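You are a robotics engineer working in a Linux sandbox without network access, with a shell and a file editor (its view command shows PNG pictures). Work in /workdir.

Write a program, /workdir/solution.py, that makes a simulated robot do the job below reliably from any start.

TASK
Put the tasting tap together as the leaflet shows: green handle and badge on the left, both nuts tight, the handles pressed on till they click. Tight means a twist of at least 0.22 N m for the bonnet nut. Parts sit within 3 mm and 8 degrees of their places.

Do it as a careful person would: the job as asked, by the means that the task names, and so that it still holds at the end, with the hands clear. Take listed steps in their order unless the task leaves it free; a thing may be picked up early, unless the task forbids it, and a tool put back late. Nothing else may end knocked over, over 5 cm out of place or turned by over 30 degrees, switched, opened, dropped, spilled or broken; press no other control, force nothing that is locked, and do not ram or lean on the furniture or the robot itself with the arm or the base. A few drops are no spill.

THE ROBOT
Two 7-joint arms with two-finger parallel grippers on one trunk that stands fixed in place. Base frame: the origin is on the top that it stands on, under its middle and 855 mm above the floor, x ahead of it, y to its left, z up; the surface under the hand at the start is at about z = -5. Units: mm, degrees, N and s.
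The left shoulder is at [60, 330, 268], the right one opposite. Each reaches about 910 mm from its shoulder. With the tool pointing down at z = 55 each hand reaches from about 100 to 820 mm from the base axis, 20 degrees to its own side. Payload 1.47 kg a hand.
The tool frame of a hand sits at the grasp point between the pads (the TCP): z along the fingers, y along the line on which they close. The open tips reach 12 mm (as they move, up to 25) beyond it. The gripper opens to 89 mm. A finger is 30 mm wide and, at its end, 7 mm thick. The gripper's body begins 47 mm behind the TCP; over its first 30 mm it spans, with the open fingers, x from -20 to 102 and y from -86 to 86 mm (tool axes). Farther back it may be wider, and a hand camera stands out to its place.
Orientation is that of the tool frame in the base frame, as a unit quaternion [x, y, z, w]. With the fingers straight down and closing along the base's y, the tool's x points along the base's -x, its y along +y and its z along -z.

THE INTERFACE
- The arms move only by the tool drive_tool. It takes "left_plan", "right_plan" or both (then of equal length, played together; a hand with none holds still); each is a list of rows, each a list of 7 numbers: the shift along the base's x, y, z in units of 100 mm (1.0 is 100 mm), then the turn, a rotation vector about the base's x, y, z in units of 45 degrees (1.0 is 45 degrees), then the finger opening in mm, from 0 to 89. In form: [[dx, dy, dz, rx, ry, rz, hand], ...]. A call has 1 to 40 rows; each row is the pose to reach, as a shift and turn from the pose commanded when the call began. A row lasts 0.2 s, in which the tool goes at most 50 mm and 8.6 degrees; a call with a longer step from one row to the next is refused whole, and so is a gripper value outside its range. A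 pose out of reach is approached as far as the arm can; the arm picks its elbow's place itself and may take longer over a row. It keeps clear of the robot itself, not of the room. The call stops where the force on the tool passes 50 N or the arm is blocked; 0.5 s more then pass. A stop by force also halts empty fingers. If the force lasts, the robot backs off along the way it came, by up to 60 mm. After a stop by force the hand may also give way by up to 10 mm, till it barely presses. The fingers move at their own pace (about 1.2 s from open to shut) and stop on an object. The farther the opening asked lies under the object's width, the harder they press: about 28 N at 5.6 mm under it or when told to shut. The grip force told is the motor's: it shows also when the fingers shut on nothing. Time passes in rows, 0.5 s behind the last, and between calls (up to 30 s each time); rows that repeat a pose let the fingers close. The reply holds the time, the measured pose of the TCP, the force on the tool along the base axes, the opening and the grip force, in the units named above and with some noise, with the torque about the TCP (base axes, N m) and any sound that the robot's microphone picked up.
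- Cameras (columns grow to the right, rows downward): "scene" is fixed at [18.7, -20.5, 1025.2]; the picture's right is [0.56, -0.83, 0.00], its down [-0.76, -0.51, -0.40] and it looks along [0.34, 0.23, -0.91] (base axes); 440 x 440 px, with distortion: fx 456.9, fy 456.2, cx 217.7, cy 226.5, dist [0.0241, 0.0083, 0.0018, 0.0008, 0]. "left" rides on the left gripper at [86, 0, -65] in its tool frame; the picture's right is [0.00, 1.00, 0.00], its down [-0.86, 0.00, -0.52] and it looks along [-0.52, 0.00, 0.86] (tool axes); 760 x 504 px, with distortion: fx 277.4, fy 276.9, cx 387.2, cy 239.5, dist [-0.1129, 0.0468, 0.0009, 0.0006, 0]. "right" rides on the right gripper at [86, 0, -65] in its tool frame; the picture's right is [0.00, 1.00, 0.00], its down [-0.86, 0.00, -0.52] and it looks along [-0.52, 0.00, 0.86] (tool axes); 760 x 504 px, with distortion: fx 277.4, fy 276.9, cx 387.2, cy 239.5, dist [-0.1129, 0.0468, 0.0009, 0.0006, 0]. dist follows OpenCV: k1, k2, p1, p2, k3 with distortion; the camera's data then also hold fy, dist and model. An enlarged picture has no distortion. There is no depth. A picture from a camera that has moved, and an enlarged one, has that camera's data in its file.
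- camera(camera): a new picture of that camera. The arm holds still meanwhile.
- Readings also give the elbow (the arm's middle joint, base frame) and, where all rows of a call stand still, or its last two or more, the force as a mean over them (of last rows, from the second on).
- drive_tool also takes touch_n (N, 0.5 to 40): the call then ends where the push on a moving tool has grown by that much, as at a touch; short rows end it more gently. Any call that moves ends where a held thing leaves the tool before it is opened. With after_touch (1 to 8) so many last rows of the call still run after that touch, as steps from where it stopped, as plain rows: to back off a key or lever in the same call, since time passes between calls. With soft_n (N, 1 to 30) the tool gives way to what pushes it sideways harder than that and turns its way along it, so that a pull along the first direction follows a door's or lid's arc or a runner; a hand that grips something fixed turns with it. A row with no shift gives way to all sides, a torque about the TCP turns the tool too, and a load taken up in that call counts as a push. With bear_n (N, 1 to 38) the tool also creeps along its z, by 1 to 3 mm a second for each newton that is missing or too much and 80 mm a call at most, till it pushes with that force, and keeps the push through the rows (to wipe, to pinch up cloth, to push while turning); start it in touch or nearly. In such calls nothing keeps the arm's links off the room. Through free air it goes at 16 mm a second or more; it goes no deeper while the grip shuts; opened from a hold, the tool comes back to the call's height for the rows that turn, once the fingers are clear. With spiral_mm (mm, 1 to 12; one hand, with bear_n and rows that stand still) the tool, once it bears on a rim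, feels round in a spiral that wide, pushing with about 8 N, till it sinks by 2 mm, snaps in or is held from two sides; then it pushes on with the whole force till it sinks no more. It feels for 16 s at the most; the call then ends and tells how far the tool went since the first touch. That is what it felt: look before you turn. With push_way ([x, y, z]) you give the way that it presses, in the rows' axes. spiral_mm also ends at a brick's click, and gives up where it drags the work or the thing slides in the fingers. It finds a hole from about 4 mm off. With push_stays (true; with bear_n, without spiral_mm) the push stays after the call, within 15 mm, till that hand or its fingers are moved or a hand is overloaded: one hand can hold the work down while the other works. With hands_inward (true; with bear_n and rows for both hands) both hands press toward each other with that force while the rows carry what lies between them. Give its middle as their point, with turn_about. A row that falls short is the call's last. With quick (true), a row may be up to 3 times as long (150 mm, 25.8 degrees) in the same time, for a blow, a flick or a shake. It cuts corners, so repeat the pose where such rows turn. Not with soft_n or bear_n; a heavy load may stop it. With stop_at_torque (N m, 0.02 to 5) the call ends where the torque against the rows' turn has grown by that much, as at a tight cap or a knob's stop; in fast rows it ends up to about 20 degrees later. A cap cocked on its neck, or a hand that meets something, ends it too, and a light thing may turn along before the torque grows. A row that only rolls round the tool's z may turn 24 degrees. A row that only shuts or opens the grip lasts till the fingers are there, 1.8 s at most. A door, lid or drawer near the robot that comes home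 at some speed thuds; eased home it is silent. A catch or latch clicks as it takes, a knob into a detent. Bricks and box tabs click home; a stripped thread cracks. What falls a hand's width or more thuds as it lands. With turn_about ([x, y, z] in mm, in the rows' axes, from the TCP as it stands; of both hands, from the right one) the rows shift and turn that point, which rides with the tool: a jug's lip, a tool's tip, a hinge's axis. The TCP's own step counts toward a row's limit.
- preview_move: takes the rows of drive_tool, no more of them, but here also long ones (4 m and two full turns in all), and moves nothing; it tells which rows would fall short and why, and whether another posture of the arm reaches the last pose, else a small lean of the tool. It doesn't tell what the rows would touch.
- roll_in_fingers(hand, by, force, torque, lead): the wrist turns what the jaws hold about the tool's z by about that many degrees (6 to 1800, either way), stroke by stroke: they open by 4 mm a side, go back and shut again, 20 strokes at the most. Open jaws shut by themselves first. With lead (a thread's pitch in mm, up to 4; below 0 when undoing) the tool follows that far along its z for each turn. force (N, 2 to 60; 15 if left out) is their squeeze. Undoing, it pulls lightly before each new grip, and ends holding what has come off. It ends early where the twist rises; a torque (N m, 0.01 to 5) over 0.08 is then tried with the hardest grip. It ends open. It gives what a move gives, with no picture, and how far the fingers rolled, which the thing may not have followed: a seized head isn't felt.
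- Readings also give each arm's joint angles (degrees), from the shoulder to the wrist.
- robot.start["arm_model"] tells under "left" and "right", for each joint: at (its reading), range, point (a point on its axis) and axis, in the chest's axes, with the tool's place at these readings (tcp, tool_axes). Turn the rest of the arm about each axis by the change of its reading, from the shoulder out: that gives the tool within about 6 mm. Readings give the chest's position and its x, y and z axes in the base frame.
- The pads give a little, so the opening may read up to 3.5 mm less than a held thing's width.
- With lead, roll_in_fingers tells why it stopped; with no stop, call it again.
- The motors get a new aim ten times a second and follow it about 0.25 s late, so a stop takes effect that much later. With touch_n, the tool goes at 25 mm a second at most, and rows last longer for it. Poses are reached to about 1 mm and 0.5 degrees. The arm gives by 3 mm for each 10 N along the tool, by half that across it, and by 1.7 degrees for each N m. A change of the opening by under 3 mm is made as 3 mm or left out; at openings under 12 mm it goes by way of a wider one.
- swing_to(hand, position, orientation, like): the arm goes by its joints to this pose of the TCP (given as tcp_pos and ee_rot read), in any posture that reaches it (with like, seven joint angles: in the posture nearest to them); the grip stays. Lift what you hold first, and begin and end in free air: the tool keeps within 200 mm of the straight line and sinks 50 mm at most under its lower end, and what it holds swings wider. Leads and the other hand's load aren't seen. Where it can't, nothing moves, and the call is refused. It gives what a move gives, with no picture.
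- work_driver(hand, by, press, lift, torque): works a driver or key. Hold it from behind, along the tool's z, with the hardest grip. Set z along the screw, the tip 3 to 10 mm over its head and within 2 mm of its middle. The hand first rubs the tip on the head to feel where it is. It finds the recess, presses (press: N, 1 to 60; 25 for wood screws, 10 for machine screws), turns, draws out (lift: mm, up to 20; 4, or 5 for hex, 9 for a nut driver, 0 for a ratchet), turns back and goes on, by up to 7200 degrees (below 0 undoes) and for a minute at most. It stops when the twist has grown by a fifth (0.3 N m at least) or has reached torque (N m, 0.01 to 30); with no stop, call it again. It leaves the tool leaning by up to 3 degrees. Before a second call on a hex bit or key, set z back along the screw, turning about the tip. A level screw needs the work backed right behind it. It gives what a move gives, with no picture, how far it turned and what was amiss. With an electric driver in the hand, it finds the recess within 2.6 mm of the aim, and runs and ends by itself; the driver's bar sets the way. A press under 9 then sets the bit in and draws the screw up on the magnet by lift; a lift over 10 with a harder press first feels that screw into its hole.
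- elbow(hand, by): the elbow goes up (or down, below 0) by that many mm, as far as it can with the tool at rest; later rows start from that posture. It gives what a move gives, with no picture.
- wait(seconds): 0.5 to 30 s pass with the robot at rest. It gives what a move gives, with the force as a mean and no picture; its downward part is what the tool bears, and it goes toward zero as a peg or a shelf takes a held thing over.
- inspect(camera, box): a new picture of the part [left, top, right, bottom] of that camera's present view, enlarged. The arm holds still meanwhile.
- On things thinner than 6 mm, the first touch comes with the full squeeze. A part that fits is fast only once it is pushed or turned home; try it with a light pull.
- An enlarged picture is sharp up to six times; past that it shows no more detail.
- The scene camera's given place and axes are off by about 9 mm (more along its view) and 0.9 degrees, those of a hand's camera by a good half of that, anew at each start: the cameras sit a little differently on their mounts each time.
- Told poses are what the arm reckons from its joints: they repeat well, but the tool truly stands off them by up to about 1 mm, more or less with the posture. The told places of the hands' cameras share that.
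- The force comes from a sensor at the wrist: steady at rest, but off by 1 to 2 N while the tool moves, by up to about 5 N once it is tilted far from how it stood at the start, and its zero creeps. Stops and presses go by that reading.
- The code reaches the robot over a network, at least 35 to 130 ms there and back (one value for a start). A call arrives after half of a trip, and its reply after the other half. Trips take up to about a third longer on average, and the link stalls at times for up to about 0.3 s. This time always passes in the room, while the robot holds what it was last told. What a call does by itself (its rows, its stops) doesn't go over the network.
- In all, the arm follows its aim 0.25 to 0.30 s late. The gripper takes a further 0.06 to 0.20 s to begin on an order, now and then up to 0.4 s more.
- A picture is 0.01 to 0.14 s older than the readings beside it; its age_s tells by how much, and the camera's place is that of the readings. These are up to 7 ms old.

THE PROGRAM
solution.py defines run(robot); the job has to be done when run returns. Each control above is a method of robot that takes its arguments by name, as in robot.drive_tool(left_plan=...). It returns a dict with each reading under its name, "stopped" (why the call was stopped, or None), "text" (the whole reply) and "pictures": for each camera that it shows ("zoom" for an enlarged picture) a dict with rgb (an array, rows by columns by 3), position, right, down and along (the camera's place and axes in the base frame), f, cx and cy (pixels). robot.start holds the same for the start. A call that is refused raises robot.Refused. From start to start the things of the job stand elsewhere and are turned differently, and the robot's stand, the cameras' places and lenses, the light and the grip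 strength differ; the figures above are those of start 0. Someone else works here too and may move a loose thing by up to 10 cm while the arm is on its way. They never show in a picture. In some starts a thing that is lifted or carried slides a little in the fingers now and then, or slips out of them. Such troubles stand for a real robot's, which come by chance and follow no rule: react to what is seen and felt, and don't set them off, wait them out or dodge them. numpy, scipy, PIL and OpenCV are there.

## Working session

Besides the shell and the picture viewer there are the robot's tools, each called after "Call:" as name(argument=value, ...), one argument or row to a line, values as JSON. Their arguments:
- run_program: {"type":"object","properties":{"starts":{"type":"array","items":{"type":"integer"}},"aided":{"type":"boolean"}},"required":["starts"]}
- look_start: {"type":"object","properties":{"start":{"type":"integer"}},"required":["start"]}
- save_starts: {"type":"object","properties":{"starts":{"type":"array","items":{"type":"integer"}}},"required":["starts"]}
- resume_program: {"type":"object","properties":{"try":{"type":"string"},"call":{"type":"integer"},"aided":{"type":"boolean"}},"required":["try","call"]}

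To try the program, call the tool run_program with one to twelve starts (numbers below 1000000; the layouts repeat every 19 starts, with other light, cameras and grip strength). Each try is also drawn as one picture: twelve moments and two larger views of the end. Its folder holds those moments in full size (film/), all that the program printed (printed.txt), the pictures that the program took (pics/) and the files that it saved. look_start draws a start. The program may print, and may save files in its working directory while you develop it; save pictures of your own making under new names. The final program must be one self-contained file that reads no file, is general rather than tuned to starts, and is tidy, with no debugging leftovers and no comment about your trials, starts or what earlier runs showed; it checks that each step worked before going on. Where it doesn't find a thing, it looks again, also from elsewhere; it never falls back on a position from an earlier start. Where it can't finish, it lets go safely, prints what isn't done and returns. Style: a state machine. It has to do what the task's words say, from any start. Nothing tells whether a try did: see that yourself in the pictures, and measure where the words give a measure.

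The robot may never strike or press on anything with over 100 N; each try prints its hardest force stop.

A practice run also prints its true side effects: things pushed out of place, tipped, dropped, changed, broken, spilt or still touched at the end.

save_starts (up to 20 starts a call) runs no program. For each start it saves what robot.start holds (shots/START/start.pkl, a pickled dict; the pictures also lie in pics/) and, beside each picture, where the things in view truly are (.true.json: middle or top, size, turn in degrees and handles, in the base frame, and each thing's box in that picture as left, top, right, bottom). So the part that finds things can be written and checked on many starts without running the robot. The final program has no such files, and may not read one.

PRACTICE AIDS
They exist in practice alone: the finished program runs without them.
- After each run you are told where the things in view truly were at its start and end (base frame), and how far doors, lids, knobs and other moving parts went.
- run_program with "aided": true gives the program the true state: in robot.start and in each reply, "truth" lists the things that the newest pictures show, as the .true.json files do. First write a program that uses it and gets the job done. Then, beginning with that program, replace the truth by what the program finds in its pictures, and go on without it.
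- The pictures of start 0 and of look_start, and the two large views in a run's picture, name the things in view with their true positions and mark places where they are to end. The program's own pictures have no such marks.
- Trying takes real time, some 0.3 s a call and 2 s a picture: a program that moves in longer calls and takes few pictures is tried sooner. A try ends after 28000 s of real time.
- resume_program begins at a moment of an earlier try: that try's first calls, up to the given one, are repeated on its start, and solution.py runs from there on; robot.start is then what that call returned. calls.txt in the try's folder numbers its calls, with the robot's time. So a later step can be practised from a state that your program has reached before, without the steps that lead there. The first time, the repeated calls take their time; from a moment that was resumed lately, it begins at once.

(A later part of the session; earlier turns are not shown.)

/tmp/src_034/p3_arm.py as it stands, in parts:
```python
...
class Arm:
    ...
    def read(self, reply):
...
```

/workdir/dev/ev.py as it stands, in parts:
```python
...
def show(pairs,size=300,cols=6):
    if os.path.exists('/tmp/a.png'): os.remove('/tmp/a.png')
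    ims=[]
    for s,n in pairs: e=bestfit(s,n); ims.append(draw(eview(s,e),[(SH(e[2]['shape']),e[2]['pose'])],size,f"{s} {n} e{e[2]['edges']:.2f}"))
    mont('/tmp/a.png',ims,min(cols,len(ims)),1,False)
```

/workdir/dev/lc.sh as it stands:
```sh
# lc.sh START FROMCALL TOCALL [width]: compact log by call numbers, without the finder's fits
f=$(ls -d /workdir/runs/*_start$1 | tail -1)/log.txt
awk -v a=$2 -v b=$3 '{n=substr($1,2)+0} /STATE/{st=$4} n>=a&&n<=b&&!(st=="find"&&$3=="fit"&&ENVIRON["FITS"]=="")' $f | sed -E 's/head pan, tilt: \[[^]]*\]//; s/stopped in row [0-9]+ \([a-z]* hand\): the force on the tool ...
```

```bash
cd /workdir && python dev/drops.py 240 241 242 244 246 247
```

```text
240 95 drip grid ok (41,168,179) -> 119(71,117,9 t6@47) 0.73 DRAG@121
240 195 left lever ok (-3,270,93) -> 220(10,256,6 t83@-43) 0.72 
240 278 right lever ok (20,263,94) ->  0 
240 355 left ring ok (-68,153,194) -> 377(-73,157,0 t1@48) 0.77 
240 430 right ring ok (-73,163,109) -> 451(-87,180,17 t110@119) 0.79 DRAG@451 DRAG@465 DRAG@479 DRAG@493 DRAG@507 DRAG@521 DRAG@535
240 569 right ring ok (-66,150,93) -> 592(-66,150,0 t1@58) 0.76 
240 683 right nut ok (-19,-356,47) -> 704(-15,-401,-8 t0@-57) 0.83 
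240 760 green badge ok (54,-9,265) -> 781(133,-189,9 t80@130) 0.67 SD
240 849 white badge ok  ->  0 SD
240 921 white badge ok (86,-127,213) -> 946(135,-210,12 t67@82) 0.73 DRAG@946 SD
240 1028 white badge ok (106,-199,145) -> 1052(97,-238,10 t87@151) 0.67 slip SD
240 1226 white handle ok (2,-182,69) ->  0 
240 clean: []
241 90 drip grid ok (98,237,49) -> 113(100,236,0 t0@92) 0.86 gone
241 192 left lever ok (-26,235,208) -> 216(-19,234,6 t87@-41) 0.5 
241 247 right lever ok  ->  0 gone DRAG@413 gone5 STOP SD
241 718 right lever ok (-12,82,220) -> 791(22,67,20 t91@59) 0.66 gone miss
241 922 left ring ok (-80,199,177) -> 944(-41,217,1 t1@-15) 0.8 
241 997 right ring ok (-38,204,52) -> 1020(-37,204,2 t1@-18) 0.82 
241 1040 right ring ok (-23,-35,273) -> 1062(-25,-37,22 t1@64) 0.74 DRAG@1062 DRAG@1086 unseen
241 1269 right nut ok (-64,-206,205) -> 1289(-59,-217,0 t1@-82) 0.69 
241 1368 green badge ok (74,-174,182) ->  0 gone2 DRAG@1541 SD2
241 1690 white badge ok (67,-93,185) -> 1715(-85,-221,8 t89@36) 0.81 SD
241 1768 white badge FAIL (104,-157,158) -> 1796(133,-12,13 t68@-79) 0.74 DRAG@1796 DRAG@1855 DRAG@1915 DRAG@1974 DRAG@2014 DRAG@2051 DRAG@2089 DRAG@2111 DRAG@2133 DRAG@2155 DRAG@2182
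241 2279 white handle ok (-16,-175,80) -> 2303(-20,-177,11 t85@-154) 0.73 block
241 clean: []
242 92 drip grid FAIL (44,142,182) -> 116(74,101,46 t31@94) 0.6 DRAG@189 gone DRAG@366 SD noplace SD noplace SD noplace SD noplace SD noplace SD noplace SD noplace
242 458 left lever ok (-34,131,243) -> 482(-34,132,0 t0@64) 0.75 
242 534 right lever ok (-37,28,261) -> 578(-39,31,18 t82@153) 0.71 gone DRAG@608 gone
242 772 left ring ok (-104,202,65) -> 794(-104,205,2 t1@-10) 0.78 
242 847 right ring FAIL (-47,-40,221) -> 885(-47,-39,12 t0@64) 0.72 DRAG@885 reach DRAG@893 reach DRAG@900 reach DRAG@908 reach DRAG@915 DRAG@935 reach DRAG@941 DRAG@985 DRAG@1021 reach DRAG@1036 noway
242 1117 right nut ok (-71,-301,58) -> 1138(-71,-299,0 t0@0) 0.86 
242 1194 green badge FAIL (92,-141,227) -> 1217(114,-116,9 t76@111) 0.74 DRAG@1221 DRAG@1242 DRAG@1263 DRAG@1285 DRAG@1306 DRAG@1327 DRAG@1366 DRAG@1387 DRAG@1408 DRAG@1429 DRAG@1450
242 1489 white badge ok (43,-47,228) ->  0 nofind3
242 clean: ['handle']
244 95 drip grid ok (98,226,88) -> 118(98,225,1 t0@135) 0.78 
244 176 left lever ok (-24,291,105) ->  0 
244 253 right lever ok (-10,182,50) -> 277(-11,178,1 t1@-92) 0.77 
244 332 left ring ok (-99,195,58) ->  0 
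244 405 right ring FAIL (-66,92,236) -> 440(-189,425,2 t94@49) 0.61 DRAG@467 reach DRAG@523 reach DRAG@573 reach DRAG@625 reach DRAG@664 reach DRAG@716 reach DRAG@770 reach DRAG@820 reach DRAG@869 reach DRAG@919 reach DRAG@962 reach
244 1028 right nut ok (-105,-212,146) -> 1048(-107,-207,1 t0@-41) 0.89 
244 1107 green badge ok (98,-262,96) -> 1130(106,-263,5 t55@-8) 0.81 
244 1188 white badge ok (79,-173,67) -> 1213(55,-177,7 t91@-162) 0.78 SD
244 1269 white badge ok (103,-169,81) -> 1327(127,-208,11 t72@75) 0.81 SD2
244 1488 white handle ok (-15,-172,68) -> 1511(-15,-171,9 t85@-160) 0.81 
244 clean: []
246 106 drip grid ok (86,223,104) -> 129(84,224,1 t1@147) 0.87 
246 185 left lever ok (-16,98,222) -> 210(-11,86,18 t87@178) 0.71 
246 261 right lever ok (-18,-20,206) -> 296(-121,-20,28 t91@3) 0.7 
246 355 left ring ok (-63,114,187) ->  0 
246 404 right ring ok  ->  0 block2
246 468 right ring FAIL (-67,114,57) ->  0 STOP DRAG@577 reach DRAG@641 reach DRAG@707 reach DRAG@771 reach DRAG@828 reach DRAG@890 reach DRAG@952 reach DRAG@1007 reach DRAG@1069 reach
246 1077 left nut ok  ->  0 slip
246 1173 right nut ok (-59,-289,183) -> 1193(-71,-301,4 t13@-47) 0.67 
246 1262 green badge FAIL (82,-261,81) -> 1281(61,-265,9 t88@-179) 0.73 SD noplace SD noplace SD noplace SD noplace SD noplace SD noplace SD noplace SD noplace SD noplace SD noplace
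246 1345 white badge ok (89,-181,84) -> 1370(133,-201,9 t91@-106) 0.74 SD2 STOP unseen
246 1517 white handle ok (-10,-176,100) -> 1544(-109,-64,8 t86@-175) 0.75 
246 clean: []
247 96 drip grid ok (75,239,89) -> 119(76,239,0 t0@147) 0.86 
247 179 left lever ok (-22,283,49) -> 207(-91,55,13 t14@-6) 0.53 
247 237 right lever FAIL  ->  0 DRAG@247 STOP DRAG@263 DRAG@284 DRAG@368 gone nofind DRAG@608 reach gone DRAG@707 DRAG@777
247 810 left ring ok (-98,292,62) ->  0 
247 958 white badge ok (83,-168,90) -> 982(-9,-273,7 t79@15) 0.75 
247 1013 white badge ok (59,-91,211) -> 1040(46,-171,9 t89@64) 0.73 SD
247 clean: ['badge']
```

```bash
cd /workdir; sh dev/lc.sh 246 395 600 170 | head -120
```

```text
[395] drive l (-23.8,59.2,274.4 t19.9@15 x@15) w 18.8 
[395] insert left seal ring
[397] fit COLLAR (-30.1,57.7,176.0 t0.0@-179 x@-0) [-0.1 0.2 -0.] e0.88 c0.88 s0.87
[398] fit RING (-30.5,57.6,252.4 t0.2@-141 x@-0) [-0.2 0.1 -0.] e0.96 c0.18 s0.75
[398] fit RING (-30.8,57.5,252.2 t0.1@-121 x@-0) [-0.5 0.1 -0.2] e0.96 c0.18 s0.76
[398] fit RING (-30.9,57.5,252.2 t0.1@-116 x@-0) [-0.6 0.1 -0.2] e0.96 c0.18 s0.76
[399] drive l (-23.7,59.5,274.5 t19.8@15 x@15) w 18.8 T 
[400] drive l (-22.5,59.7,216.9 t19.8@15 x@15) w 18.8 T TOUCH
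[401] drive l (-23.5,59.0,217.0 t19.8@15 x@15) w 32.8 
[402] drive l (-23.4,60.0,274.2 t19.7@15 x@15) w 32.8 
[402] check left seal ring
[404] fit RING (-30.3,57.5,191.5 t0.4@-30 x@0) [-0.3 -0. -0.5] e0.84 c0.71 s0.82
[404] fit RING (-30.4,57.5,191.4 t0.5@-25 x@0) [-0.4 -0. -0.6] e0.84 c0.71 s0.82
[404] find right seal ring
[405] swing l (20.1,249.3,399.4 t0.1@129 x@90) w 32.8 dq 1 
[410] seen RING (-62.0,114.9,0.3 t0.2@6 x@-0) R s0.87
[410] approach right seal ring
[411] drive l (20.0,249.5,399.5 t0.2@129 x@90) w 38.8 
[412] swing l (-56.6,123.6,248.7 t50.2@60 x@-120) w 38.8 dq 3 
[413] drive l (-56.8,123.0,98.5 t50.4@59 x@-120) w 38.8 
[413] grasp right seal ring
[415] seen RING (-62.8,115.2,0.6 t0.2@8 x@-0) R s0.89
[416] drive l (-57.6,123.1,64.3 t50.3@60 x@-120) w 38.8 T 
[418] seen RING (-62.6,115.1,0.5 t0.2@6 x@-0) R s0.90
[419] drive l (-57.8,123.5,33.9 t50.2@59 x@-120) F [0.7 0.7 1.2] w 38.8 T TOUCH
[419] TROUBLE grasp right seal ring Trouble('something is in the way of the right seal ring')
[419] recover right seal ring
[420] drive l (-57.7,123.2,48.9 t50.2@60 x@-120) w 38.8 
[421] drive l (-58.1,124.0,108.8 t50.0@60 x@-120) w 38.8 
[422] drive l (-57.9,123.9,108.5 t50.2@60 x@-120) w 38.8 
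[422] find right seal ring
[423] drive l (-58.2,123.7,258.9 t50.0@60 x@-120) w 38.8 
[424] swing l (19.9,250.2,400.0 t0.2@-96 x@90) w 38.8 dq 1 
[429] seen RING (-61.6,115.0,0.4 t0.2@18 x@-0) R s0.87
[429] approach right seal ring
[430] drive l (19.9,250.1,399.9 t0.2@-96 x@90) w 38.8 
[431] swing l (-56.6,123.5,248.1 t50.2@59 x@-121) w 38.8 dq 3 
[432] drive l (-56.7,123.6,98.0 t50.4@59 x@-120) w 38.8 
[432] grasp right seal ring
[434] seen RING (-62.8,114.9,0.5 t0.2@20 x@-0) R s0.89
[435] drive l (-57.8,123.2,63.4 t50.3@59 x@-120) w 38.8 T 
[437] seen RING (-62.6,115.1,0.5 t0.2@18 x@-0) R s0.89
[438] drive l (-56.7,124.1,33.3 t50.2@59 x@-120) F [1.3 1.2 0.7] w 38.8 T TOUCH
[438] TROUBLE grasp right seal ring Trouble('something is in the way of the right seal ring')
[438] recover right seal ring
[439] drive l (-58.3,123.4,48.2 t50.2@59 x@-120) w 38.8 
[440] drive l (-58.0,123.4,108.7 t49.9@60 x@-120) w 38.8 
[441] drive l (-57.8,123.2,108.4 t50.2@59 x@-120) w 38.8 
[441] find right seal ring
[442] drive l (-58.2,123.7,258.4 t50.0@59 x@-120) F [1. -0.1 0.1] w 38.8 
[443] swing l (20.1,250.1,399.7 t0.1@-51 x@90) w 38.8 dq 2 
[448] seen RING (-61.5,114.8,0.4 t0.2@32 x@-0) R s0.87
[448] approach right seal ring
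[449] drive l (20.1,250.1,399.6 t0.1@-51 x@90) w 38.8 
[450] swing l (-58.9,124.5,248.2 t49.9@74 x@-105) w 38.8 dq 0 
[451] drive l (-59.4,123.9,98.3 t50.2@74 x@-105) w 38.8 
[451] grasp right seal ring
[453] seen RING (-62.8,115.0,0.6 t0.2@33 x@-0) R s0.89
[454] drive l (-60.5,124.7,63.9 t50.0@74 x@-105) w 38.8 T 
[456] seen RING (-62.7,114.9,0.5 t0.2@30 x@-0) R s0.90
[457] drive l (-60.6,124.2,28.6 t49.9@75 x@-105) w 38.8 T 
[458] drive l (-60.4,124.6,27.5 t50.0@74 x@-105) F [1. 0.1 0.8] w 38.8 T 
[459] drive l (-59.3,124.9,27.6 t50.1@75 x@-105) F [1.6 0.9 1.6] w 18.8 
[460] drive l (-60.1,124.5,63.8 t50.1@75 x@-105) w 18.8 
[461] drive l (-60.3,124.6,98.9 t50.0@75 x@-105) w 18.8 
[461] carry right seal ring
[463] fit RING (-63.6,114.6,70.5 t0.3@10 x@-0) [-0. -0.1 -1.1] e0.89 c0.96 s0.89
[463] fit RING (-63.5,114.8,70.7 t2.2@-99 x@-0) [0. 0.2 -0.9] e0.90 c0.96 s0.90
[464] drive l (-60.0,124.6,459.0 t50.0@75 x@-105) F [1. 0.4 0.4] w 18.8 
[465] swing l (-19.3,-58.9,430.3 t50.1@-0 x@180) w 18.8 dq 7 
[466] drive l (-19.9,-57.7,280.0 t50.1@0 x@180) w 18.8 
[466] insert right seal ring
[467] swing l (-62.3,123.3,296.1 t50.2@61 x@-120) w 18.8 dq 3 
[468] drive l (-61.9,123.1,85.9 t50.3@60 x@-120) w 18.8 
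[468] DROP right seal ring (-67.7,114.2,57.7 t0.4@64 x@60)
[469] drive l (-61.7,123.1,86.0 t50.3@60 x@-120) w 32.5 
[470] drive l (-61.7,123.1,85.9 t50.3@60 x@-120) w 17.6 
[470] TROUBLE insert right seal ring Trouble('dropped right seal ring')
[470] recover right seal ring
[471] drive l (-62.3,123.1,101.6 t50.2@60 x@-120) w 17.6 
[472] drive l (-62.0,123.4,162.2 t50.0@60 x@-120) w 17.6 
[473] drive l (-62.1,123.3,160.9 t50.0@60 x@-120) w 39.6 
[473] check right seal ring
[475] fit RING (-30.0,-57.5,192.0 t0.0@-179 x@-0) [0. 0. 0.] e0.00 c0.00 s-0.30
[475] fit RING (-30.0,-57.5,192.0 t0.0@-179 x@-0) [0. 0. 0.] e0.00 c0.00 s-0.30
[476] drive l (-62.7,123.6,311.8 t49.8@60 x@-120) w 39.6 
[477] swing l (-30.6,-57.5,332.2 t0.2@179 x@-170) w 39.6 dq 0 
[479] fit RING (-31.1,-56.7,191.7 t0.4@-22 x@0) [-1.1 0.8 -0.3] e0.42 c0.00 s0.11
[479] fit RING (-27.9,-55.8,182.1 t2.4@-60 x@0) [2.1 1.7 -9.9] e0.56 c0.00 s0.19
[480] swing l (-30.1,-57.3,332.1 t0.0@94 x@70) w 39.6 dq 1 
[482] fit RING (-28.8,-56.8,191.7 t0.6@-18 x@0) [1.2 0.7 -0.3] e0.44 c0.00 s0.13
[482] fit RING (-29.6,-60.2,183.0 t2.9@64 x@-0) [0.4 -2.7 -9.] e0.55 c0.00 s0.18
[482] TROUBLE check right seal ring Trouble("the right seal ring isn't on its seat")
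[482] recover right seal ring
[483] drive l (-30.4,-57.2,347.2 t0.0@94 x@70) w 39.6 
[484] drive l (-30.1,-57.3,407.3 t0.0@94 x@70) w 39.6 
[485] drive l (-30.2,-57.4,407.1 t0.0@94 x@70) w 39.6 
[485] find right seal ring
[486] swing l (20.2,249.4,400.2 t0.1@129 x@90) w 39.6 dq 1 
[491] seen RING (-65.6,113.9,0.3 t0.1@31 x@-0) R s0.88
[491] approach right seal ring
[492] drive l (19.8,250.2,400.0 t0.3@103 x@90) w 39.6 
[493] swing l (-62.9,122.9,248.4 t49.9@75 x@-105) w 39.6 dq 1 
[494] drive l (-63.5,123.1,97.8 t50.2@75 x@-105) F [1. 0.4 0.3] w 39.6 
[494] grasp right seal ring
[496] seen RING (-66.8,113.7,0.6 t0.1@36 x@-0) R s0.90
[497] drive l (-63.9,123.2,63.9 t49.9@75 x@-105) F [1. 0.5 0.5] w 39.6 T 
[499] seen RING (-66.9,113.6,0.6 t0.1@35 x@-0) R s0.89
[500] drive l (-64.9,123.0,28.6 t49.9@75 x@-105) F [1. 0.2 0.7] w 39.6 T 
[501] drive l (-65.0,123.2,28.4 t49.9@75 x@-105) w 39.6 T TOUCH
[502] drive l (-65.0,123.1,28.3 t49.9@75 x@-105) F [1. 0.2 0.5] w 19.6 
[503] drive l (-65.0,123.1,28.3 t49.9@75 x@-105) F [1.1 0.1 1.] w 19.6 
[504] drive l (-64.5,123.1,63.9 t49.9@75 x@-105) F [1.2 0.1 0.6] w 19.6 
[505] drive l (-65.1,123.3,98.7 t50.0@75 x@-105) w 19.6 
[505] carry right seal ring
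[507] fit RING (-67.8,114.0,70.1 t0.2@7 x@-0) [-1.2 0.2 -0.7] e0.89 c0.97 s0.84
[507] fit RING (-67.9,114.2,70.3 t2.7@-75 x@1) [-1.2 0.5 -0.5] e0.90 c0.96 s0.89
[508] drive l (-64.5,123.3,459.6 t49.8@75 x@-105) w 19.6 
[509] swing l (-20.1,-57.8,430.1 t49.8@0 x@180) w 18.8 dq 8 
[510] drive l (-20.4,-58.1,279.9 t49.7@0 x@180) w 28.1 stopped in row 5 (left hand): the held thing left the tool
```

```bash
cd /workdir && sh dev/lc.sh 246 510 580 150 | grep -v "drive\|swing" | head -50
```

```text
[510] TROUBLE carry right seal ring Trouble('the left arm stopped on its way (stopped in row 5 (left hand): the held thing left the tool)')
[510] recover right seal ring
[513] check right seal ring
[515] fit RING (-32.3,-61.3,192.2 t0.3@104 x@-0) [-2.3 -3.8 0.2] e0.46 c0.98 s0.44
[515] fit RING (-32.3,-61.3,182.5 t0.4@165 x@0) [-2.3 -3.8 -9.5] e0.47 c1.00 s0.42
[518] fit RING (-30.5,-56.6,191.1 t0.6@15 x@0) [-0.5 0.9 -0.9] e0.44 c0.23 s0.25
[518] fit RING (-27.2,-56.9,181.7 t1.3@-101 x@-0) [2.8 0.6 -10.3] e0.57 c0.17 s0.32
[521] fit RING (-30.8,-57.0,192.1 t0.3@-101 x@-0) [-0.8 0.5 0.1] e0.46 c0.00 s0.16
[521] fit RING (-29.7,-50.0,206.6 t1.0@71 x@-0) [0.3 7.5 14.6] e0.69 c0.00 s0.24
[521] TROUBLE check right seal ring Trouble("the right seal ring isn't on its seat")
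[521] recover right seal ring
[524] find right seal ring
[530] seen RING (-212.1,444.0,2.2 t90.9@51 x@-117) A s0.57
[536] seen NUT (-66.1,-172.6,1.7 t0.9@-11 x@-2) R s0.70
[537] seen NUT (-71.4,-335.5,0.1 t0.5@36 x@-0) R s0.74
[540] seen HANDLE_green (34.0,-349.2,8.1 t85.6@30 x@30) R s0.79
[541] seen BADGE_green (90.9,-254.9,-0.3 t0.1@180 x@-0) H s0.77
[542] seen HANDLE_white (-8.5,-170.4,0.4 t0.2@176 x@-0) H s0.78
[543] seen BADGE_white (90.7,-170.0,0.3 t0.3@180 x@-0) H s0.74
[555] seen NUT (-73.0,-334.7,0.1 t0.4@100 x@-180) A s0.77
[556] seen NUT (-66.7,-173.0,2.4 t7.3@135 x@179) A s0.75
[559] seen HANDLE_green (31.6,-347.8,8.4 t85.9@30 x@30) R s0.80
[560] seen BADGE_green (89.3,-253.8,0.1 t0.1@-173 x@0) H s0.75
[561] seen HANDLE_white (-10.8,-169.3,0.4 t0.3@-11 x@-0) H s0.76
[562] seen BADGE_white (89.0,-169.1,0.5 t0.0@-48 x@-0) H s0.73
[570] seen NUT (-67.1,-172.9,1.2 t0.9@-96 x@-1) R s0.75
[571] seen NUT (-72.6,-336.4,0.8 t1.6@50 x@-1) R s0.71
[572] seen HANDLE_green (-9.6,-171.0,0.4 t0.1@82 x@-0) H s0.46
[574] seen HANDLE_green (33.1,-350.0,9.0 t86.0@30 x@30) R s0.77
[575] seen BADGE_green (90.2,-255.2,-0.2 t0.0@-154 x@-0) H s0.68
[576] seen HANDLE_white (-9.6,-171.1,0.3 t0.1@59 x@-0) H s0.85
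[577] seen BADGE_white (89.9,-170.5,0.3 t0.0@-40 x@0) H s0.81
[577] cpu 37
[577] approach right seal ring
[577] drag right seal ring
```

```bash
cd /workdir && cat dev/tr.py; sed -n 1,200p dev/ev.py | grep -n "^def " 
```

```text
# truth track: python dev/tr.py START 'name'
import sys
exec(open('/workdir/dev/ev.py').read())
E=events(int(sys.argv[1])); T=[e[2]['tower'] for e in E if e[0]=='fit'][-1]; last=[]
for e in E:
    if e[0]=='truth' and e[2]:
        for x in e[2]:
            if sys.argv[2] in x['name']:
                p=apply(inv(T),[x['centre']])[0]
                if p[2]<(float(sys.argv[3]) if len(sys.argv)>3 else 70) and all(np.linalg.norm(p-q)>4 for q in last): last.append(p); print(e[1],p.round(),'tilt',round(x['tilt']))
3:def rundir(s): return s if isinstance(s,str) and '/' in s else f'/workdir/runs/{s}' if isinstance(s,str) else sorted(glob.glob(f'/workdir/runs/*_start{s}'))[-1]
4:def events(s): return pickle.load(open(rundir(s)+'/events.pkl','rb'))
5:def SH(n): return HANDLES[n[7:]] if n.startswith('HANDLE_') else BADGES[n[6:]] if n.startswith('BADGE_') else globals()[n]
6:def picfile(s,n):
9:def eview(s,e,mount=None):
14:def gains(r,side):
20:def rel(T,m):
22:def showfits(s,ns,size=330,cols=5,refit=False):
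29:def bestfit(s,n): return max((e for e in events(s) if e[0]=='fit' and e[1]==n),key=lambda e:e[2]['edges'])
30:def show(pairs,size=300,cols=6):
```

```bash
cd /workdir && cat dev/ev.py && python -c "
exec(open('dev/ev.py').read())
show([(246,515),(246,518),(246,521),(246,530),(244,440)],size=300,cols=5)"
```

```text
exec(open('/workdir/dev/vt.py').read())
import os
def rundir(s): return s if isinstance(s,str) and '/' in s else f'/workdir/runs/{s}' if isinstance(s,str) else sorted(glob.glob(f'/workdir/runs/*_start{s}'))[-1]
def events(s): return pickle.load(open(rundir(s)+'/events.pkl','rb'))
def SH(n): return HANDLES[n[7:]] if n.startswith('HANDLE_') else BADGES[n[6:]] if n.startswith('BADGE_') else globals()[n]
def picfile(s,n):
    r=rundir(s); calls=[int(l.split()[0]) for l in open(r+'/calls.txt') if 'inspect' in l or 'camera' in l]
    return sorted(glob.glob(r+'/pics/*.png'),key=lambda f:int(os.path.basename(f).split('_')[0]))[3+calls.index(n)]
def eview(s,e,mount=None):
    d=e[2]; p=dict(d['cam']); p['rgb']=cv2.imread(picfile(s,e[1]))[...,::-1]
    return View(p,d['mount'] if mount is None else mount,d['tool'],d['width'],gains(rundir(s),d['side']))
import functools,json
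@functools.lru_cache(None)
def gains(r,side):
    if os.environ.get('NOGAIN'): return 1.0
    e=next((e for e in events(r) if e[0]=='fit' and e[2]['state']=='find' and e[2]['side']==side),None)
    if e is None: return 1.0
    d=e[2]; f=picfile(r,e[1]-1); p=json.load(open(f[:-4]+'.json')); p['rgb']=cv2.imread(f)[...,::-1]
    return 1/colour_cast(View(p,d['mount'],d['tool'],d['width']),d['tower'])
def rel(T,m):
    r=inv(T)@m; return f'({r[0,3]:.1f},{r[1,3]:.1f},{r[2,3]:.1f} tilt {angle(r[:3,2],UP):.1f}@{heading(r[:3,2]):.0f})'
def showfits(s,ns,size=330,cols=5,refit=False):
    ims=[]
    for e in events(s):
        if e[0]=='fit' and (ns(e) if callable(ns) else e[1] in ns):
            d=e[2]; v=eview(s,e); f=Fitter(v,SH(d['shape']),d['guess'],d['sigma'],d['pivot']).fit() if refit else Fit(d['pose'],d['edges'],d['colour'],0)
            ims.append(draw(v,[(SH(d['shape']),f.pose)],size,f"{e[1]} {d['state']} {d['shape']} e{f.edges:.2f} c{f.colour:.2f}"))
    mont('/tmp/a.png',ims,min(cols,len(ims)),1,False)
def bestfit(s,n): return max((e for e in events(s) if e[0]=='fit' and e[1]==n),key=lambda e:e[2]['edges'])
def show(pairs,size=300,cols=6):
    if os.path.exists('/tmp/a.png'): os.remove('/tmp/a.png')
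    ims=[]
    for s,n in pairs: e=bestfit(s,n); ims.append(draw(eview(s,e),[(SH(e[2]['shape']),e[2]['pose'])],size,f"{s} {n} e{e[2]['edges']:.2f}"))
    mont('/tmp/a.png',ims,min(cols,len(ims)),1,False)
```

View /tmp/a.png

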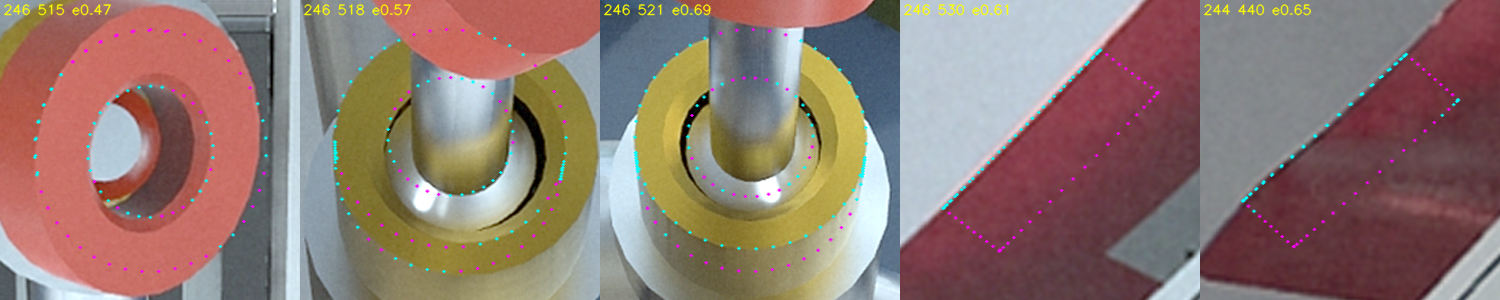

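```bash
cd /workdir && cat src/p5_find.py | sed -n 75,229p
```

```text
    """A measure of the area that points cover, seen from their broadest side."""
    return np.linalg.svd(points - points.mean(0), compute_uv=False)[:2].prod()


class Closeup:
    """An enlarged picture of where a part is thought to be, and what can be made out in it."""

    def __init__(self, arm, guesses):
        self.shape, self.guesses, self.to_tower = guesses[0].shape, guesses, inv(arm.tower)
        self.view = arm.zoom(np.concatenate([apply(part.pose, self.shape.extent) for part in guesses]), 8 + self.shape.size / 5)

    def hover(self, pose):
        """How far the part would be above anything that could bear it; below 0, how deep it would be sunk in."""
        gaps = [box_gap(apply(self.to_tower @ pose, self.shape.extent), low, high).min() for low, high in BAY[:5]]
        return min(*gaps[:3], max(min(gaps), 0))

    def grounded(self, pose):
        """The pose moved along the line of sight till the part rests on something."""
        sight = self.view.eye - along(pose, self.shape.middle)
        return shift(*-self.hover(pose) * sight / sight[2]) @ pose

    def doubt(self, fit, sigma):
        """What speaks against a fit: the part would be hidden, hover or be sunk in, stand on its head, or happen to show only its edge."""
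        points = apply(fit.pose, self.shape.extent)
        doubt = 0.5 * ramp(self.view.shows(points).mean(), 0.6, 0.2)
        if sigma == IN_HOLDER:
            return doubt - 0.08 * fit.colour
        doubt += np.interp(self.hover(fit.pose), [-20, -1, 2, 30], [0.4, 0, 0, 0.12])
        doubt += 0.5 * (self.shape.middle > TALL and angle(fit.pose[:3, 2], UP) > 135)
        facing = breadth(np.cross(points, unit(points.mean(0) - self.view.eye))) / breadth(points)
        return doubt + (sigma == ANYHOW) * (0.04 + 0.2 * ramp(facing, 0.33, 0.26))

    def judge(self, pose, sigma):
        """Fits the part near a pose. Gives its merit, the part with a score that allows for how likely it is to lie so, and the fit."""
        fit = Fitter(self.view, self.shape.look(pose), pose, sigma).fit()
        doubt = self.doubt(fit, sigma)
        return fit.score - doubt + 0.25 * (fit.cover + fit.colour), Part(self.shape, fit.pose, sigma, fit.score - doubt), fit

    def part(self):
        """The part at or near one of the guesses, or None."""
        verdicts = []
        for guess in self.guesses:
            verdicts.append(self.judge(guess.pose, guess.sigma))
            if guess.sigma == IN_HOLDER and verdicts[-1][1].score > CLEAR:
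                return verdicts[-1][1]
        merit, part, fit = max(verdicts, key=itemgetter(0))
        while fit.score > 0.3 and part.sigma != IN_HOLDER:
            poses = [part.pose, self.grounded(part.pose)] + [part.pose @ echo for echo in self.shape.echoes]
            best = max((self.judge(*case) for case in product(poses, {part.sigma, ANYHOW})), key=itemgetter(0))
            if best[0] < merit + 0.01:
                break
            merit, part, fit = best
        if self.hover(part.pose) < 0:
            part.pose = self.grounded(part.pose)
        return part if fit.good and part.score > 0.45 else None


class Search:
    """Looks for loose parts: colours in one view suggest where they are, enlarged pictures confirm it."""

    def __init__(self, arm, view, before, assembly):
        self.arm, self.view = arm, view
        spots = np.stack(np.meshgrid(np.arange(-300.0, 260, 4), arm.sign * np.arange(-110.0, 480, 4), 0.0), -1).reshape(-1, 3)
        spots[:, 2] = ground(spots)
        free = (spots[:, 0] < RAIL) | (spots[:, 1] < LEAFLET_END) & ~within(spots, BOARD, (15, 0))
        self.spots = spots[view.shows(apply(arm.tower, spots)) & free]
        self.telling = np.maximum(self.board(), self.changes(before))
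        self.open = np.ones(view.rgb.shape[:2], np.float32)
        self.explain(np.r_[moved(arm.tower, np.r_[TOWER, TRAY_RIM, BOTTLES]), assembly])

    def board(self):
        """Where the blue board lies in the picture."""
        blue = within(self.spots, BOARD, -6) & ~within(self.spots, BASE, 6)
        board = np.zeros(self.view.rgb.shape[:2], np.float32)
        u, v = self.view.project(apply(self.arm.tower, self.spots[blue])).astype(int).T
        board[v, u] = 1
        return cv2.morphologyEx(board, cv2.MORPH_CLOSE, np.ones((7, 7)))

    def changes(self, before):
        """Where the picture differs from an earlier one from the same place."""
        marks = apply(self.arm.tower, self.spots[::37])
        warp = cv2.findHomography(before.project(marks), self.view.project(marks))[0]
        now, then = (np.log(cv2.GaussianBlur(rgb, (0, 0), 0.9) + 15) for rgb in (
            self.view.rgb, cv2.warpPerspective(before.rgb, warp, self.view.size.tolist(), borderMode=cv2.BORDER_REPLICATE)))
        then += np.median(now - then, (0, 1))
        excess = np.maximum(now - cv2.dilate(then, None), cv2.erode(then, None) - now).mean(2)
        return cv2.morphologyEx(ramp(excess, 0.03, 0.08), cv2.MORPH_CLOSE, np.ones((9, 9)))

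    def explain(self, balls):
        """Leaves out what these balls cover."""
        radii = self.view.picture["f"] * balls[:, 3] / np.linalg.norm(balls[:, :3] - self.view.eye, axis=1)
        for uv, radius in zip(self.view.project(balls[:, :3]), radii):
            cv2.circle(self.open, np.clip(uv, -9999, 9999).astype(int).tolist(), int(radius + 1), 0, -1)

    def share(self, mask, shape, poses):
        """How much of the shape's core the mask covers, at each pose."""
        return self.view.sample(mask, self.view.project(apply(poses.reshape(-1, 4, 4), shape.core))).mean(1)

    def mask(self, shape):
        """Where the shape's colour shows. Shades of grey tell something only against the board or where they are new."""
        mask = tint(self.view.rgb, shape.colour) * self.open
        if shape.colour in GREYS:
            mask *= self.telling
        if shape.colour == "steel":
            lightness = np.log(cv2.GaussianBlur(self.view.rgb.min(2), (0, 0), 0.8) + 15)
            streaks = ramp(cv2.morphologyEx(lightness, cv2.MORPH_TOPHAT, np.ones((11, 11))), 0.12, 0.3)
            mask *= streaks * (1 - 0.5 * tint(self.view.rgb, "black"))
        too_wide = ramp(cv2.GaussianBlur(mask, (0, 0), shape.size / 4), 0.3, 1.0)
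        return cv2.GaussianBlur(mask, (0, 0), 0.8) * (1 - too_wide)

    def guesses(self, shape):
        """Parts that the colours suggest: in the holders first, then resting anywhere in any way they can."""
        view, tower, mask = self.view, self.arm.tower, self.mask(shape)
        held = [Part(shape, tower @ shift(*spot), IN_HOLDER) for spot in HOLDERS.get(shape, ()) if spot[1] * self.arm.sign > 0]
        voted = [(1 + self.share(mask, shape, part.pose)[0], part) for part in held if view.shows([part.middle])[0]]
        near = cv2.dilate(mask, np.ones((9, 9)))
        for (tilt, headings), sigma in [*product(shape.rests, [RESTING]), *product(shape.perches, [ANYHOW])]:
            turns = np.array([shape.resting(tilt, a) for a in headings])
            uv = np.clip(view.project(apply(tower, self.spots + along(turns[0], shape.middle))), 0, view.size - 1).astype(int)
            spots = self.spots[near[uv[:, 1], uv[:, 0]] > 0.35]
            spots = spots[::1 + len(spots) * len(headings) // 30000]
            poses = (tower @ twist(np.c_[spots, 0 * spots])[:, None] @ turns).reshape(-1, 4, 4) if len(spots) else tower[None]
            votes = self.share(mask, shape.look(tilt), poses)
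            for _ in range(8):
                best = poses[votes.argmax()]
                if votes.max() > 0.3:
                    voted.append((votes.max(), Part(shape, best, sigma)))
                same = np.linalg.norm(along(poses, shape.middle) - along(best, shape.middle), axis=1) < 30
                alike = (angle(poses[:, :3, 2], best[:3, 2]) < 50) | (votes < 0.75 * votes.max())
                votes[same & alike] = 0
        return [part for _, part in sorted(voted, key=lambda vote: -vote[0])]

    def parts(self, shape, count):
        """Up to count parts of this shape, the clearest first."""
        view, guesses, found = self.view, self.guesses(shape), []
        while sum(part.score > CLEAR for part in found) < count:
            guesses = [part for part in guesses if self.share(self.open, shape, part.pose) > 0.4]
            if not guesses:
                break
            ray = unit(guesses[0].middle - view.eye)
            rivals = [part for part in guesses if np.linalg.norm(np.cross(part.middle - view.eye, ray)) < 30]
            guesses = [part for part in guesses if part not in rivals]
            if part := Closeup(self.arm, rivals).part():
                found.append(part)
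                if part.score > CLEAR:
                    self.explain(part.balls)
        return clearest(found, count)


def clearest(parts, count):
    """That many of the parts at the most, none of them twice, the clearest first."""
    parts = sorted(parts, key=lambda part: -part.score)
    return [part for i, part in enumerate(parts) if all(np.linalg.norm(part.middle - other.middle) > 12 for other in parts[:i])][:count]
```

```bash
cd /workdir && cat src/p4_plan.py
```

```text
# ---------------------------------------------------------------- planning

# The bench's bay round the board, in the tower's frame: bench top, board, tower base, tray, the board's rail,
# side frame, the leaning leaflet in three steps, the back frame, the strip where the drinks are kept, curtain and window.
FAR = 3000
BAY = np.array([((-FAR, -FAR, -FAR), (FAR, FAR, -9)), ((*BOARD[0], -FAR), (*BOARD[1], 0)), ((*BASE[0], 0), (*BASE[1], 12)),
                ((-98, -89, 0), (-13, 89, 21)), ((RAIL, BOARD[0][1], 0), (*BOARD[1], 26)), ((-135, 390, 0), (FAR, FAR, FAR)),
                *(((x, LEAFLET_END, -9), (FAR, FAR, z)) for x, z in ((165, 90), (205, 180), (255, 270))),
                ((315, -FAR, 0), (FAR, FAR, FAR)), ((-10, -FAR, -9), (FAR, -485, 270)), ((-125, -FAR, -9), (FAR, -485, 165)),
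                ((-250, 560, -FAR), (FAR, FAR, FAR)), ((-FAR, 480, -FAR), (FAR, FAR, 330))], float)
TOWER = np.concatenate([rod((58, 0, 20), (58, 0, 150), 27), rod((58, -72, 163), (58, 72, 163), 29),
                        rod((58, -30, 194), (58, 30, 194), 12)] + [moved(tap, np.r_[
                            rod((0, 0, 150), (0, 0, 168), 15), rod((10, 0, 163), (62, 0, 163), 13),
                            rod((-5, 0, 143), (-20, 0, 116), 7)]) for tap in TAPS.values()])
BOTTLES = np.concatenate([rod((x, y, -5), (x, y, 235), 37.5, 0.45) for x, y in ((28, -471), (126, -463))])
MAST = np.r_[rod((35, 0, 20), (35, 0, 90), 65), rod((35, 0, 150), (35, 0, 800), 25)]
SHYNESS = np.array([0, 0, 0, 15])       # any nearer to the robot itself, the controller throws the elbow round
RUNG, SIDESTEPS = shift(z=30), np.array([shift(x, y, z) for x, y, z in hoops((30, 0))])


def box_gap(points, low, high):
    out = np.maximum(low - points, points - high)
    return np.linalg.norm(np.maximum(out, 0), axis=-1) + np.minimum(out.max(-1), 0)


def ball_gap(some, others):
    """Least distance between a set of balls (on the last axis but one) and other balls."""
    apart = np.linalg.norm(some[..., :, None, :3] - others[..., None, :, :3], axis=-1)
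    return (apart - some[..., :, None, 3] - others[..., None, :, 3]).min((-1, -2))


class Planner:
    """Finds postures and ways for one arm that keep clear of the bay, of the robot and of the given balls.
    The more troubles there have been, the more it varies its choices."""

    def __init__(self, arm, other, balls, troubles):
        self.arm, self.chain, self.to_tower, self.troubles = arm, arm.chain, inv(arm.tower), troubles
        robot = np.concatenate([MAST, other.chain.links(other.q[None])[0]]) + SHYNESS
        self.balls = np.concatenate([balls, moved(arm.tower, np.r_[TOWER, BOTTLES]), robot, moved(other.tool, HAND_BALLS)])
        self.column = rod(self.chain.points[0] * [1, 1, 0], self.chain.points[0], 45)

    def bay_gap(self, points):
        points = points @ self.to_tower[:3, :3].T + place(self.to_tower)
        return np.min([box_gap(points, low, high) for low, high in BAY], 0)

    def hand_gaps(self, tools, width):
        """Least distance of the fingers' ends from the bay, and any other least distance of the hand."""
        blocks = fingers(width) + HAND
        dots = np.concatenate([block.dots(16 if block.high[2] > 0 else 40) for block in blocks])
        bay = self.bay_gap(apply(tools, dots))
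        near = np.linalg.norm(self.balls[:, :3] - along(tools, -70)[:, None], axis=2).min(0) < 190 + self.balls[:, 3]
        centres, radii = apply(inv(tools), self.balls[near, :3]), self.balls[near, 3]
        gaps = [(box_gap(centres, block.low, block.high) - radii).min(1, initial=60) for block in blocks]
        return bay[:, dots[:, 2] > 0].min(1), np.min(gaps + [bay[:, dots[:, 2] <= 0].min(1)], 0)

    def arm_gap(self, q):
        links = self.chain.links(q)
        hand = np.concatenate([links[:, -5:], moved(self.chain.forward(q)[0], HAND_BALLS * [1, 1, 1, 0.7])], 1) + SHYNESS
        return np.min([(self.bay_gap(links[:, 3:, :3]) - links[:, 3:, 3]).min(1), ball_gap(links[:, 3:], self.balls),
                       ball_gap(hand, self.column), ball_gap(hand, links[:, :4])], 0)

    def rate(self, paths, widths, margin):
        """Rates paths of tool poses. Gives each posture's cost, infinite if it won't do, and its joints at the path's start."""
        cost = np.where(angle(paths[:, -1, :3, 2], -UP) < 100, 0.0, np.inf)
        for k in range(paths.shape[1] - 1, -1, -1):
            for width in widths:
                live = np.flatnonzero(np.isfinite(cost))
                if len(live):
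                    tips, rest = self.hand_gaps(paths[live, k], width)
                    cost[live] = np.maximum(cost[live], np.where((tips > 0) & (rest > margin), 8 / (np.maximum(rest, 0) + 2), np.inf))
        live = np.flatnonzero(np.isfinite(cost))
        ends = self.chain.postures(paths[live if len(live) else [0], -1])
        total, joints = np.full((len(paths), ends.shape[1]), np.inf), np.zeros((len(paths),) + ends.shape[1:])
        which, posture = np.nonzero(self.chain.slack(ends[:len(live)]) > 0)
        if len(which):
            q, slack, gap = ends[which, posture], np.inf, np.inf
            for k in range(paths.shape[1] - 1, -1, -1):
                q = self.chain.follow(q, paths[live[which], k])
                slack = np.minimum(slack, self.chain.slack(q))
                if k in (0, paths.shape[1] - 1):
                    gap = np.minimum(gap, self.arm_gap(np.nan_to_num(q)))
            strain = np.abs(q - ends[which, posture]).max(1) / 30 + np.abs(q[:, 2]) / 150 + (q[:, 4] / 120) ** 4
            rating = cost[live[which]] + 30 / (np.abs(gap) + 5) + 5 / (np.abs(slack) + 3) + strain
            total[live[which], posture] = np.where((slack > 0) & (gap > 8), rating, np.inf)
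            joints[live[which], posture] = np.nan_to_num(q)
        return total, joints

    def choices(self, paths, widths, penalty=0.0, margin=1.0):
        """(cost, index of the path, joints at its start) of all that will do, the best first."""
        cost, joints = self.rate(paths, widths, margin)
        whim = np.clip(self.troubles - 1, 0, 3) * np.random.default_rng(self.troubles).random(len(cost))
        cost = cost + (penalty + whim)[:, None]
        order = zip(*np.unravel_index(np.argsort(cost, axis=None), cost.shape))
        return [(cost[i, j], i, joints[i, j]) for i, j in order if np.isfinite(cost[i, j])]

    def blindness(self, tools, point):
        """A cost for what stands between the camera and a point."""
        eyes = place(tools @ self.arm.camera_on_tool)[..., None, :]
        share = np.linspace(0.1, 0.8, 7)[:, None]
        cone = eyes + share * (point - eyes)
        near = self.balls[np.linalg.norm(self.balls[:, :3] - point, axis=1).argsort()[:50]]
        return np.clip(-ball_gap(np.concatenate([cone, 20 * share + 0 * cone[..., :1]], -1), near), 0, 20) / 4

    def takes(self, part, handling, room):
        """Ways to take a part with the fingers opened that much wider than it, the best first."""
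        found = []
        for width in dict.fromkeys(hold.width for hold in handling.holds):
            options = [(hold, grip) for hold in handling.holds if hold.width == width
                       for grip in handling.alike(hold.grip) if angle((part.pose @ grip)[:3, 2], -UP) < 65]
            if options:
                opening, paths = min(width + room, 89), np.array([way_down(part.pose @ grip) for _, grip in options])
                penalty = self.blindness(paths[:, :2], part.middle).max(1) + [hold.cost + 20 / room for hold, _ in options]
                found += [Take(cost, self.arm, part, *options[i], q, opening) for cost, i, q in self.choices(paths, [opening, width], penalty)]
        return sorted(found, key=lambda take: take.cost)

    def puts(self, hold, seat, handling):
        """The choices for putting a part on seat with a hold."""
        return self.choices(np.array([way_in(seat, handling, grip) for grip in handling.alike(hold.grip)]), [hold.width + 14])

    def transfers(self, takes, seat, handling):
        """The best of takes after which the part can be put on seat, each with the posture to do that from."""
        found = []
        for hold in dict.fromkeys(take.hold for take in takes if take.hold.seats):
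            mine = [take for take in takes if take.hold is hold][:25]
            if found and mine[0].cost > min(take.cost for take in found):
                break
            grips, puts = handling.alike(hold.grip), self.puts(hold, seat, handling)
            pairs = [replace(take, then=q, cost=take.cost + cost + handling.reversal(grips[i], take.grip)
                             + apart(self.arm.q, take.q) + apart(take.q, q)) for take, (cost, i, q) in product(mine, puts[:25])]
            found += sorted(pairs, key=lambda take: take.cost)[:12:3]
        return sorted(found, key=lambda take: take.cost)

    def pulls(self, part, handling):
        """Shifts that get a part into the open without rubbing on much, first those after which it can be taken."""
        pulls = hoops((20, 0), (50, 0), count=16)
        track = twist(np.c_[pulls, 0 * pulls][:, None] * np.linspace(0.2, 1, 5)[:, None])
        rubs = -np.minimum(ball_gap(moved(track, part.balls), self.balls), 0).mean(1)
        rubs -= 4 * np.minimum(self.bay_gap(apply(track @ part.pose, part.shape.extent)).min(-1), 0).mean(1)
        over = moved(track[:, -1] @ shift(*part.middle), np.array([(0, 0, 40, 60), (0, 0, 130, 110)]))
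        room = np.minimum(ball_gap(over, self.balls), 10) + (self.bay_gap(over[..., :3]) - over[..., 3]).min(1)
        pulls = [track[i, -1] for i in np.argsort(rubs - room / 4) if rubs[i] < rubs.min() + 8]
        return chain((pull for pull in pulls if self.takes(replace(part, pose=pull @ part.pose), handling, 20)), pulls)

    def drags(self, part, handling):
        """Ways to draw a part along with the shut fingers, the best first: tool poses, and the joints at their start.
        The finger tips catch in the slats of the grid, and go down behind anything else."""
        hooks = np.array([hook(*angles) for angles in product(range(0, 360, 20), (15, 35, 48, 56), range(0, 360, 45))])
        for pull in self.pulls(part, handling):
            lane = shift(*part.middle) @ turn(z=heading(place(pull)))
            x, y, z = apply(inv(lane) @ part.pose, part.shape.extent).T
            rear = x[np.abs(y) < 15].min()
            behind, level = (0, 2) if part.shape is GRID else (rear - 3, z[(np.abs(y) < 15) & (x < rear + 6)].max())
            clear, tools = shift(z=z.max() - level + 12), lane @ shift(behind, 0, level) @ hooks
            down = np.stack([clear @ tools @ shift(z=-30), clear @ tools, tools], 1)
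            paths = np.concatenate([down, pull @ down[:, ::-1]], 1)
            cramped = np.linalg.norm((along(paths, -WRIST) - self.chain.points[0])[..., :2], axis=2).min(1) < 150
            penalty = np.where(cramped, np.inf, angle(tools[:, :3, 2], -UP) / 30)
            yield from ((paths[i], q) for _, i, q in self.choices(paths, [0], penalty)[:12:4])

    def gaps(self, q, width, load):
        """For each posture, how far the fingers' ends, the hand, the arm and the load keep off anything."""
        tools = self.chain.forward(q)[0]
        gaps = [*self.hand_gaps(tools, width), self.arm_gap(q) - 2]
        if load is not None:
            balls = moved(tools, load)
            gaps += [ball_gap(balls, self.balls), (self.bay_gap(balls[..., :3]) - balls[..., 3]).min(1)]
        return np.transpose(gaps)

    def climb(self, q, width, load=None):
        """Postures along a rise from q, as far as that is free. Low down, it steps aside from what is above."""
        ladder, least, tightest = [q], np.minimum(self.gaps(q[None], width, load) - 1, 2), min(self.chain.slack(q) - 2, -1)

        def step(q, shifts):
            q = self.chain.follow(q, shifts @ self.chain.forward(q)[0])
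            return np.nan_to_num(q), np.minimum((self.gaps(np.nan_to_num(q), width, load) - least).min(1), 20 * (self.chain.slack(q) - tightest))

        while len(ladder) < 17 and (height := self.chain.forward(ladder[-1][None])[0][0, 2, 3]) < 440:
            q, room = step(ladder[-1][None], RUNG)
            if room[0] < 0 and height < 200:
                q, room = step(np.tile(ladder[-1], (len(SIDESTEPS), 1)), SIDESTEPS)
                room = np.where(room < 0, room, FAR + step(q, RUNG @ RUNG)[1])
            if room.max() < 0:
                break
            ladder.append(q[room.argmax()])
        return np.array(ladder)

    def free(self, q0, q1, width, load):
        """Whether the straight way in joint space is clear."""
        gaps = self.gaps(np.linspace(q0, q1, 3 + int(np.abs((q1 - q0) * [1, 1, 1, 1, 1, 1, 0.4]).max() / 4)), width, load)
        out = 2 * np.arange(len(gaps))[:, None] - 2
        return (gaps >= np.minimum(18, np.minimum(gaps[0] + out, gaps[-1] + out[::-1]))).all()

    def route(self, q0, q1, width, load=None, level=0):
        """A rise from q0, postures to swing through and a descent to q1, as near a level as is free; or None."""
        up, down = self.climb(q0, width, load), self.climb(q1, width, load)
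        off_up, off_down = (np.abs(self.chain.forward(ladder)[0][:, 2, 3] - level) for ladder in (up, down))
        pairs = {(min(i, len(up) - 1), min(j, len(down) - 1)) for i, j in product((0, 1, 3, 5, 7, 9, 11, 13, 16), repeat=2)}
        for i, j in sorted(pairs, key=lambda pair: off_up[pair[0]] + off_down[pair[1]]):
            if self.free(up[i], down[j], width, load):
                return up[:i + 1], [], down[j::-1]
        stops = np.array([self.arm.tower @ shift(x, self.arm.sign * y, z) @ turn(z=spin) @ turn(x=180)
                          for x, y, z, spin in product((-40, 70), (60, 200), (300, 410), (0, 90, 180, 270))])
        detours = sorted((q for _, _, q in self.choices(stops[:, None], [width])), key=lambda q: apart(q0, q) + apart(q, q1))
        for q in detours[:40]:
            i = next((i for i in range(len(up))[::-3] if self.free(up[i], q, width, load)), None)
            j = next((j for j in range(len(down))[::-3] if i is not None and self.free(q, down[j], width, load)), None)
            if j is not None:
                return up[:i + 1], [q], down[j::-1]
        return None

    def halves(self, q0, q1):
        """Splits a swing till each piece keeps near its chord."""
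        start, middle, end = place(self.chain.forward(np.linspace(q0, q1, 3))[0])
        bulge = middle - (start + end) / 2
        if np.linalg.norm(bulge) < 90 and bulge[2] > -25:
            return [q1]
        return self.halves(q0, (q0 + q1) / 2) + self.halves((q0 + q1) / 2, q1)

    def can_walk(self, ladder):
        """Whether the arm gets along the rungs in the posture that it has, which a swing doesn't hit exactly."""
        q = np.concatenate(list(accumulate(self.chain.forward(ladder)[0], self.chain.follow, initial=self.arm.q[None])))
        return self.chain.slack(q).min() > -2.5 and self.arm_gap(q).min() > -3

    def walk(self, ladder):
        """Moves the hand along the rungs of a rise or descent. Returns why it stopped short, if it did."""
        rungs = place(self.chain.forward(ladder)[0])
        return self.arm.trace(np.c_[rungs[1:] - rungs[0], 0 * rungs[1:]]) if len(ladder) > 1 else None

    def travel(self, q, load=None):
        """Takes the arm to posture q. A load goes by a low way, unless the swing is wide or refused. False if there is no way."""
        arm, width, goal = self.arm, max(self.arm.width, self.arm.opening), self.chain.forward(q[None])[0]
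        wide = np.abs(q - arm.q)[2:6].max() > 60
        for level in (470,) if wide else (240 if load is None else 0, 470):
            way = self.route(arm.q, q, width, load, level)
            if way is None:
                break
            up, detour, down = way
            stopped = self.walk(up)
            try:
                for a, b in pairwise([up[-1], *detour, down[0]]):
                    for piece in self.halves(a, b):
                        stopped = stopped or arm.swing(piece)
            except arm.robot.Refused:
                continue
            if not stopped and not self.can_walk(down):
                break
            stopped = stopped or self.walk(down)
            if stopped or np.linalg.norm(place(arm.tool) - place(goal)) > 5:
                raise Trouble(f"the {arm.side} arm stopped on its way ({stopped})")
            return True
        return False

    def back_off(self):
        """Lifts the hand off what it touches, as far as there is room."""
        arm = self.arm
        if arm.tool[2, 3] < 380:
            arm.lift(15, 8)
            self.walk(self.climb(arm.q, arm.width)[:3])


@dataclass(eq=False)
class Take:
    """A way to take a part: the grip, the posture and opening to start from, and the posture to carry it to."""
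    cost: float
    arm: Arm
    part: Part
    hold: Hold
    grip: np.ndarray
    q: np.ndarray
    opening: float
    then: np.ndarray = None


def apart(q0, q1):
    """Cost of the swing between two postures."""
    return np.abs(q1 - q0).max() / 200 + np.abs(q1 - q0)[:6].max() / 200


def hook(way, lean, spin):
    """A leaning pose of the shut fingers in which they reach 5 mm below the origin and touch it from behind."""
    tilt = turn(z=way) @ turn(x=180 - lean) @ turn(z=spin)
    dots = apply(tilt, SHUT_PADS)
    level = dots[:, 2].min() + 5
    x, y, _ = dots[dots[:, 2] < level + 1].T
    return shift(-x.max(), -y[x > x.max() - 3].mean(), -level) @ tilt


def way_down(tool, height=70.0):
    """Tool poses from above to a grasp, as steeply as the plane of the fingers allows."""
    y = tool[:3, 1]
    poses = np.tile(tool, (4, 1, 1))
    poses[:, :3, 3] += np.outer([height, height / 2, height / 5, 0], unit(UP - y[2] * y))
    return poses


def way_in(seat, handling, grip):
    """Tool poses that take a part, held with grip, to where it rests on its seat."""
    marks = np.array(handling.way_in + [(0, 0, handling.proud)], float)
    marks = np.concatenate([spread(a, b, 30)[:-1] for a, b in pairwise(marks)] + [marks[-1:]])
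    return seat @ twist(np.c_[marks, 0 * marks]) @ grip
```

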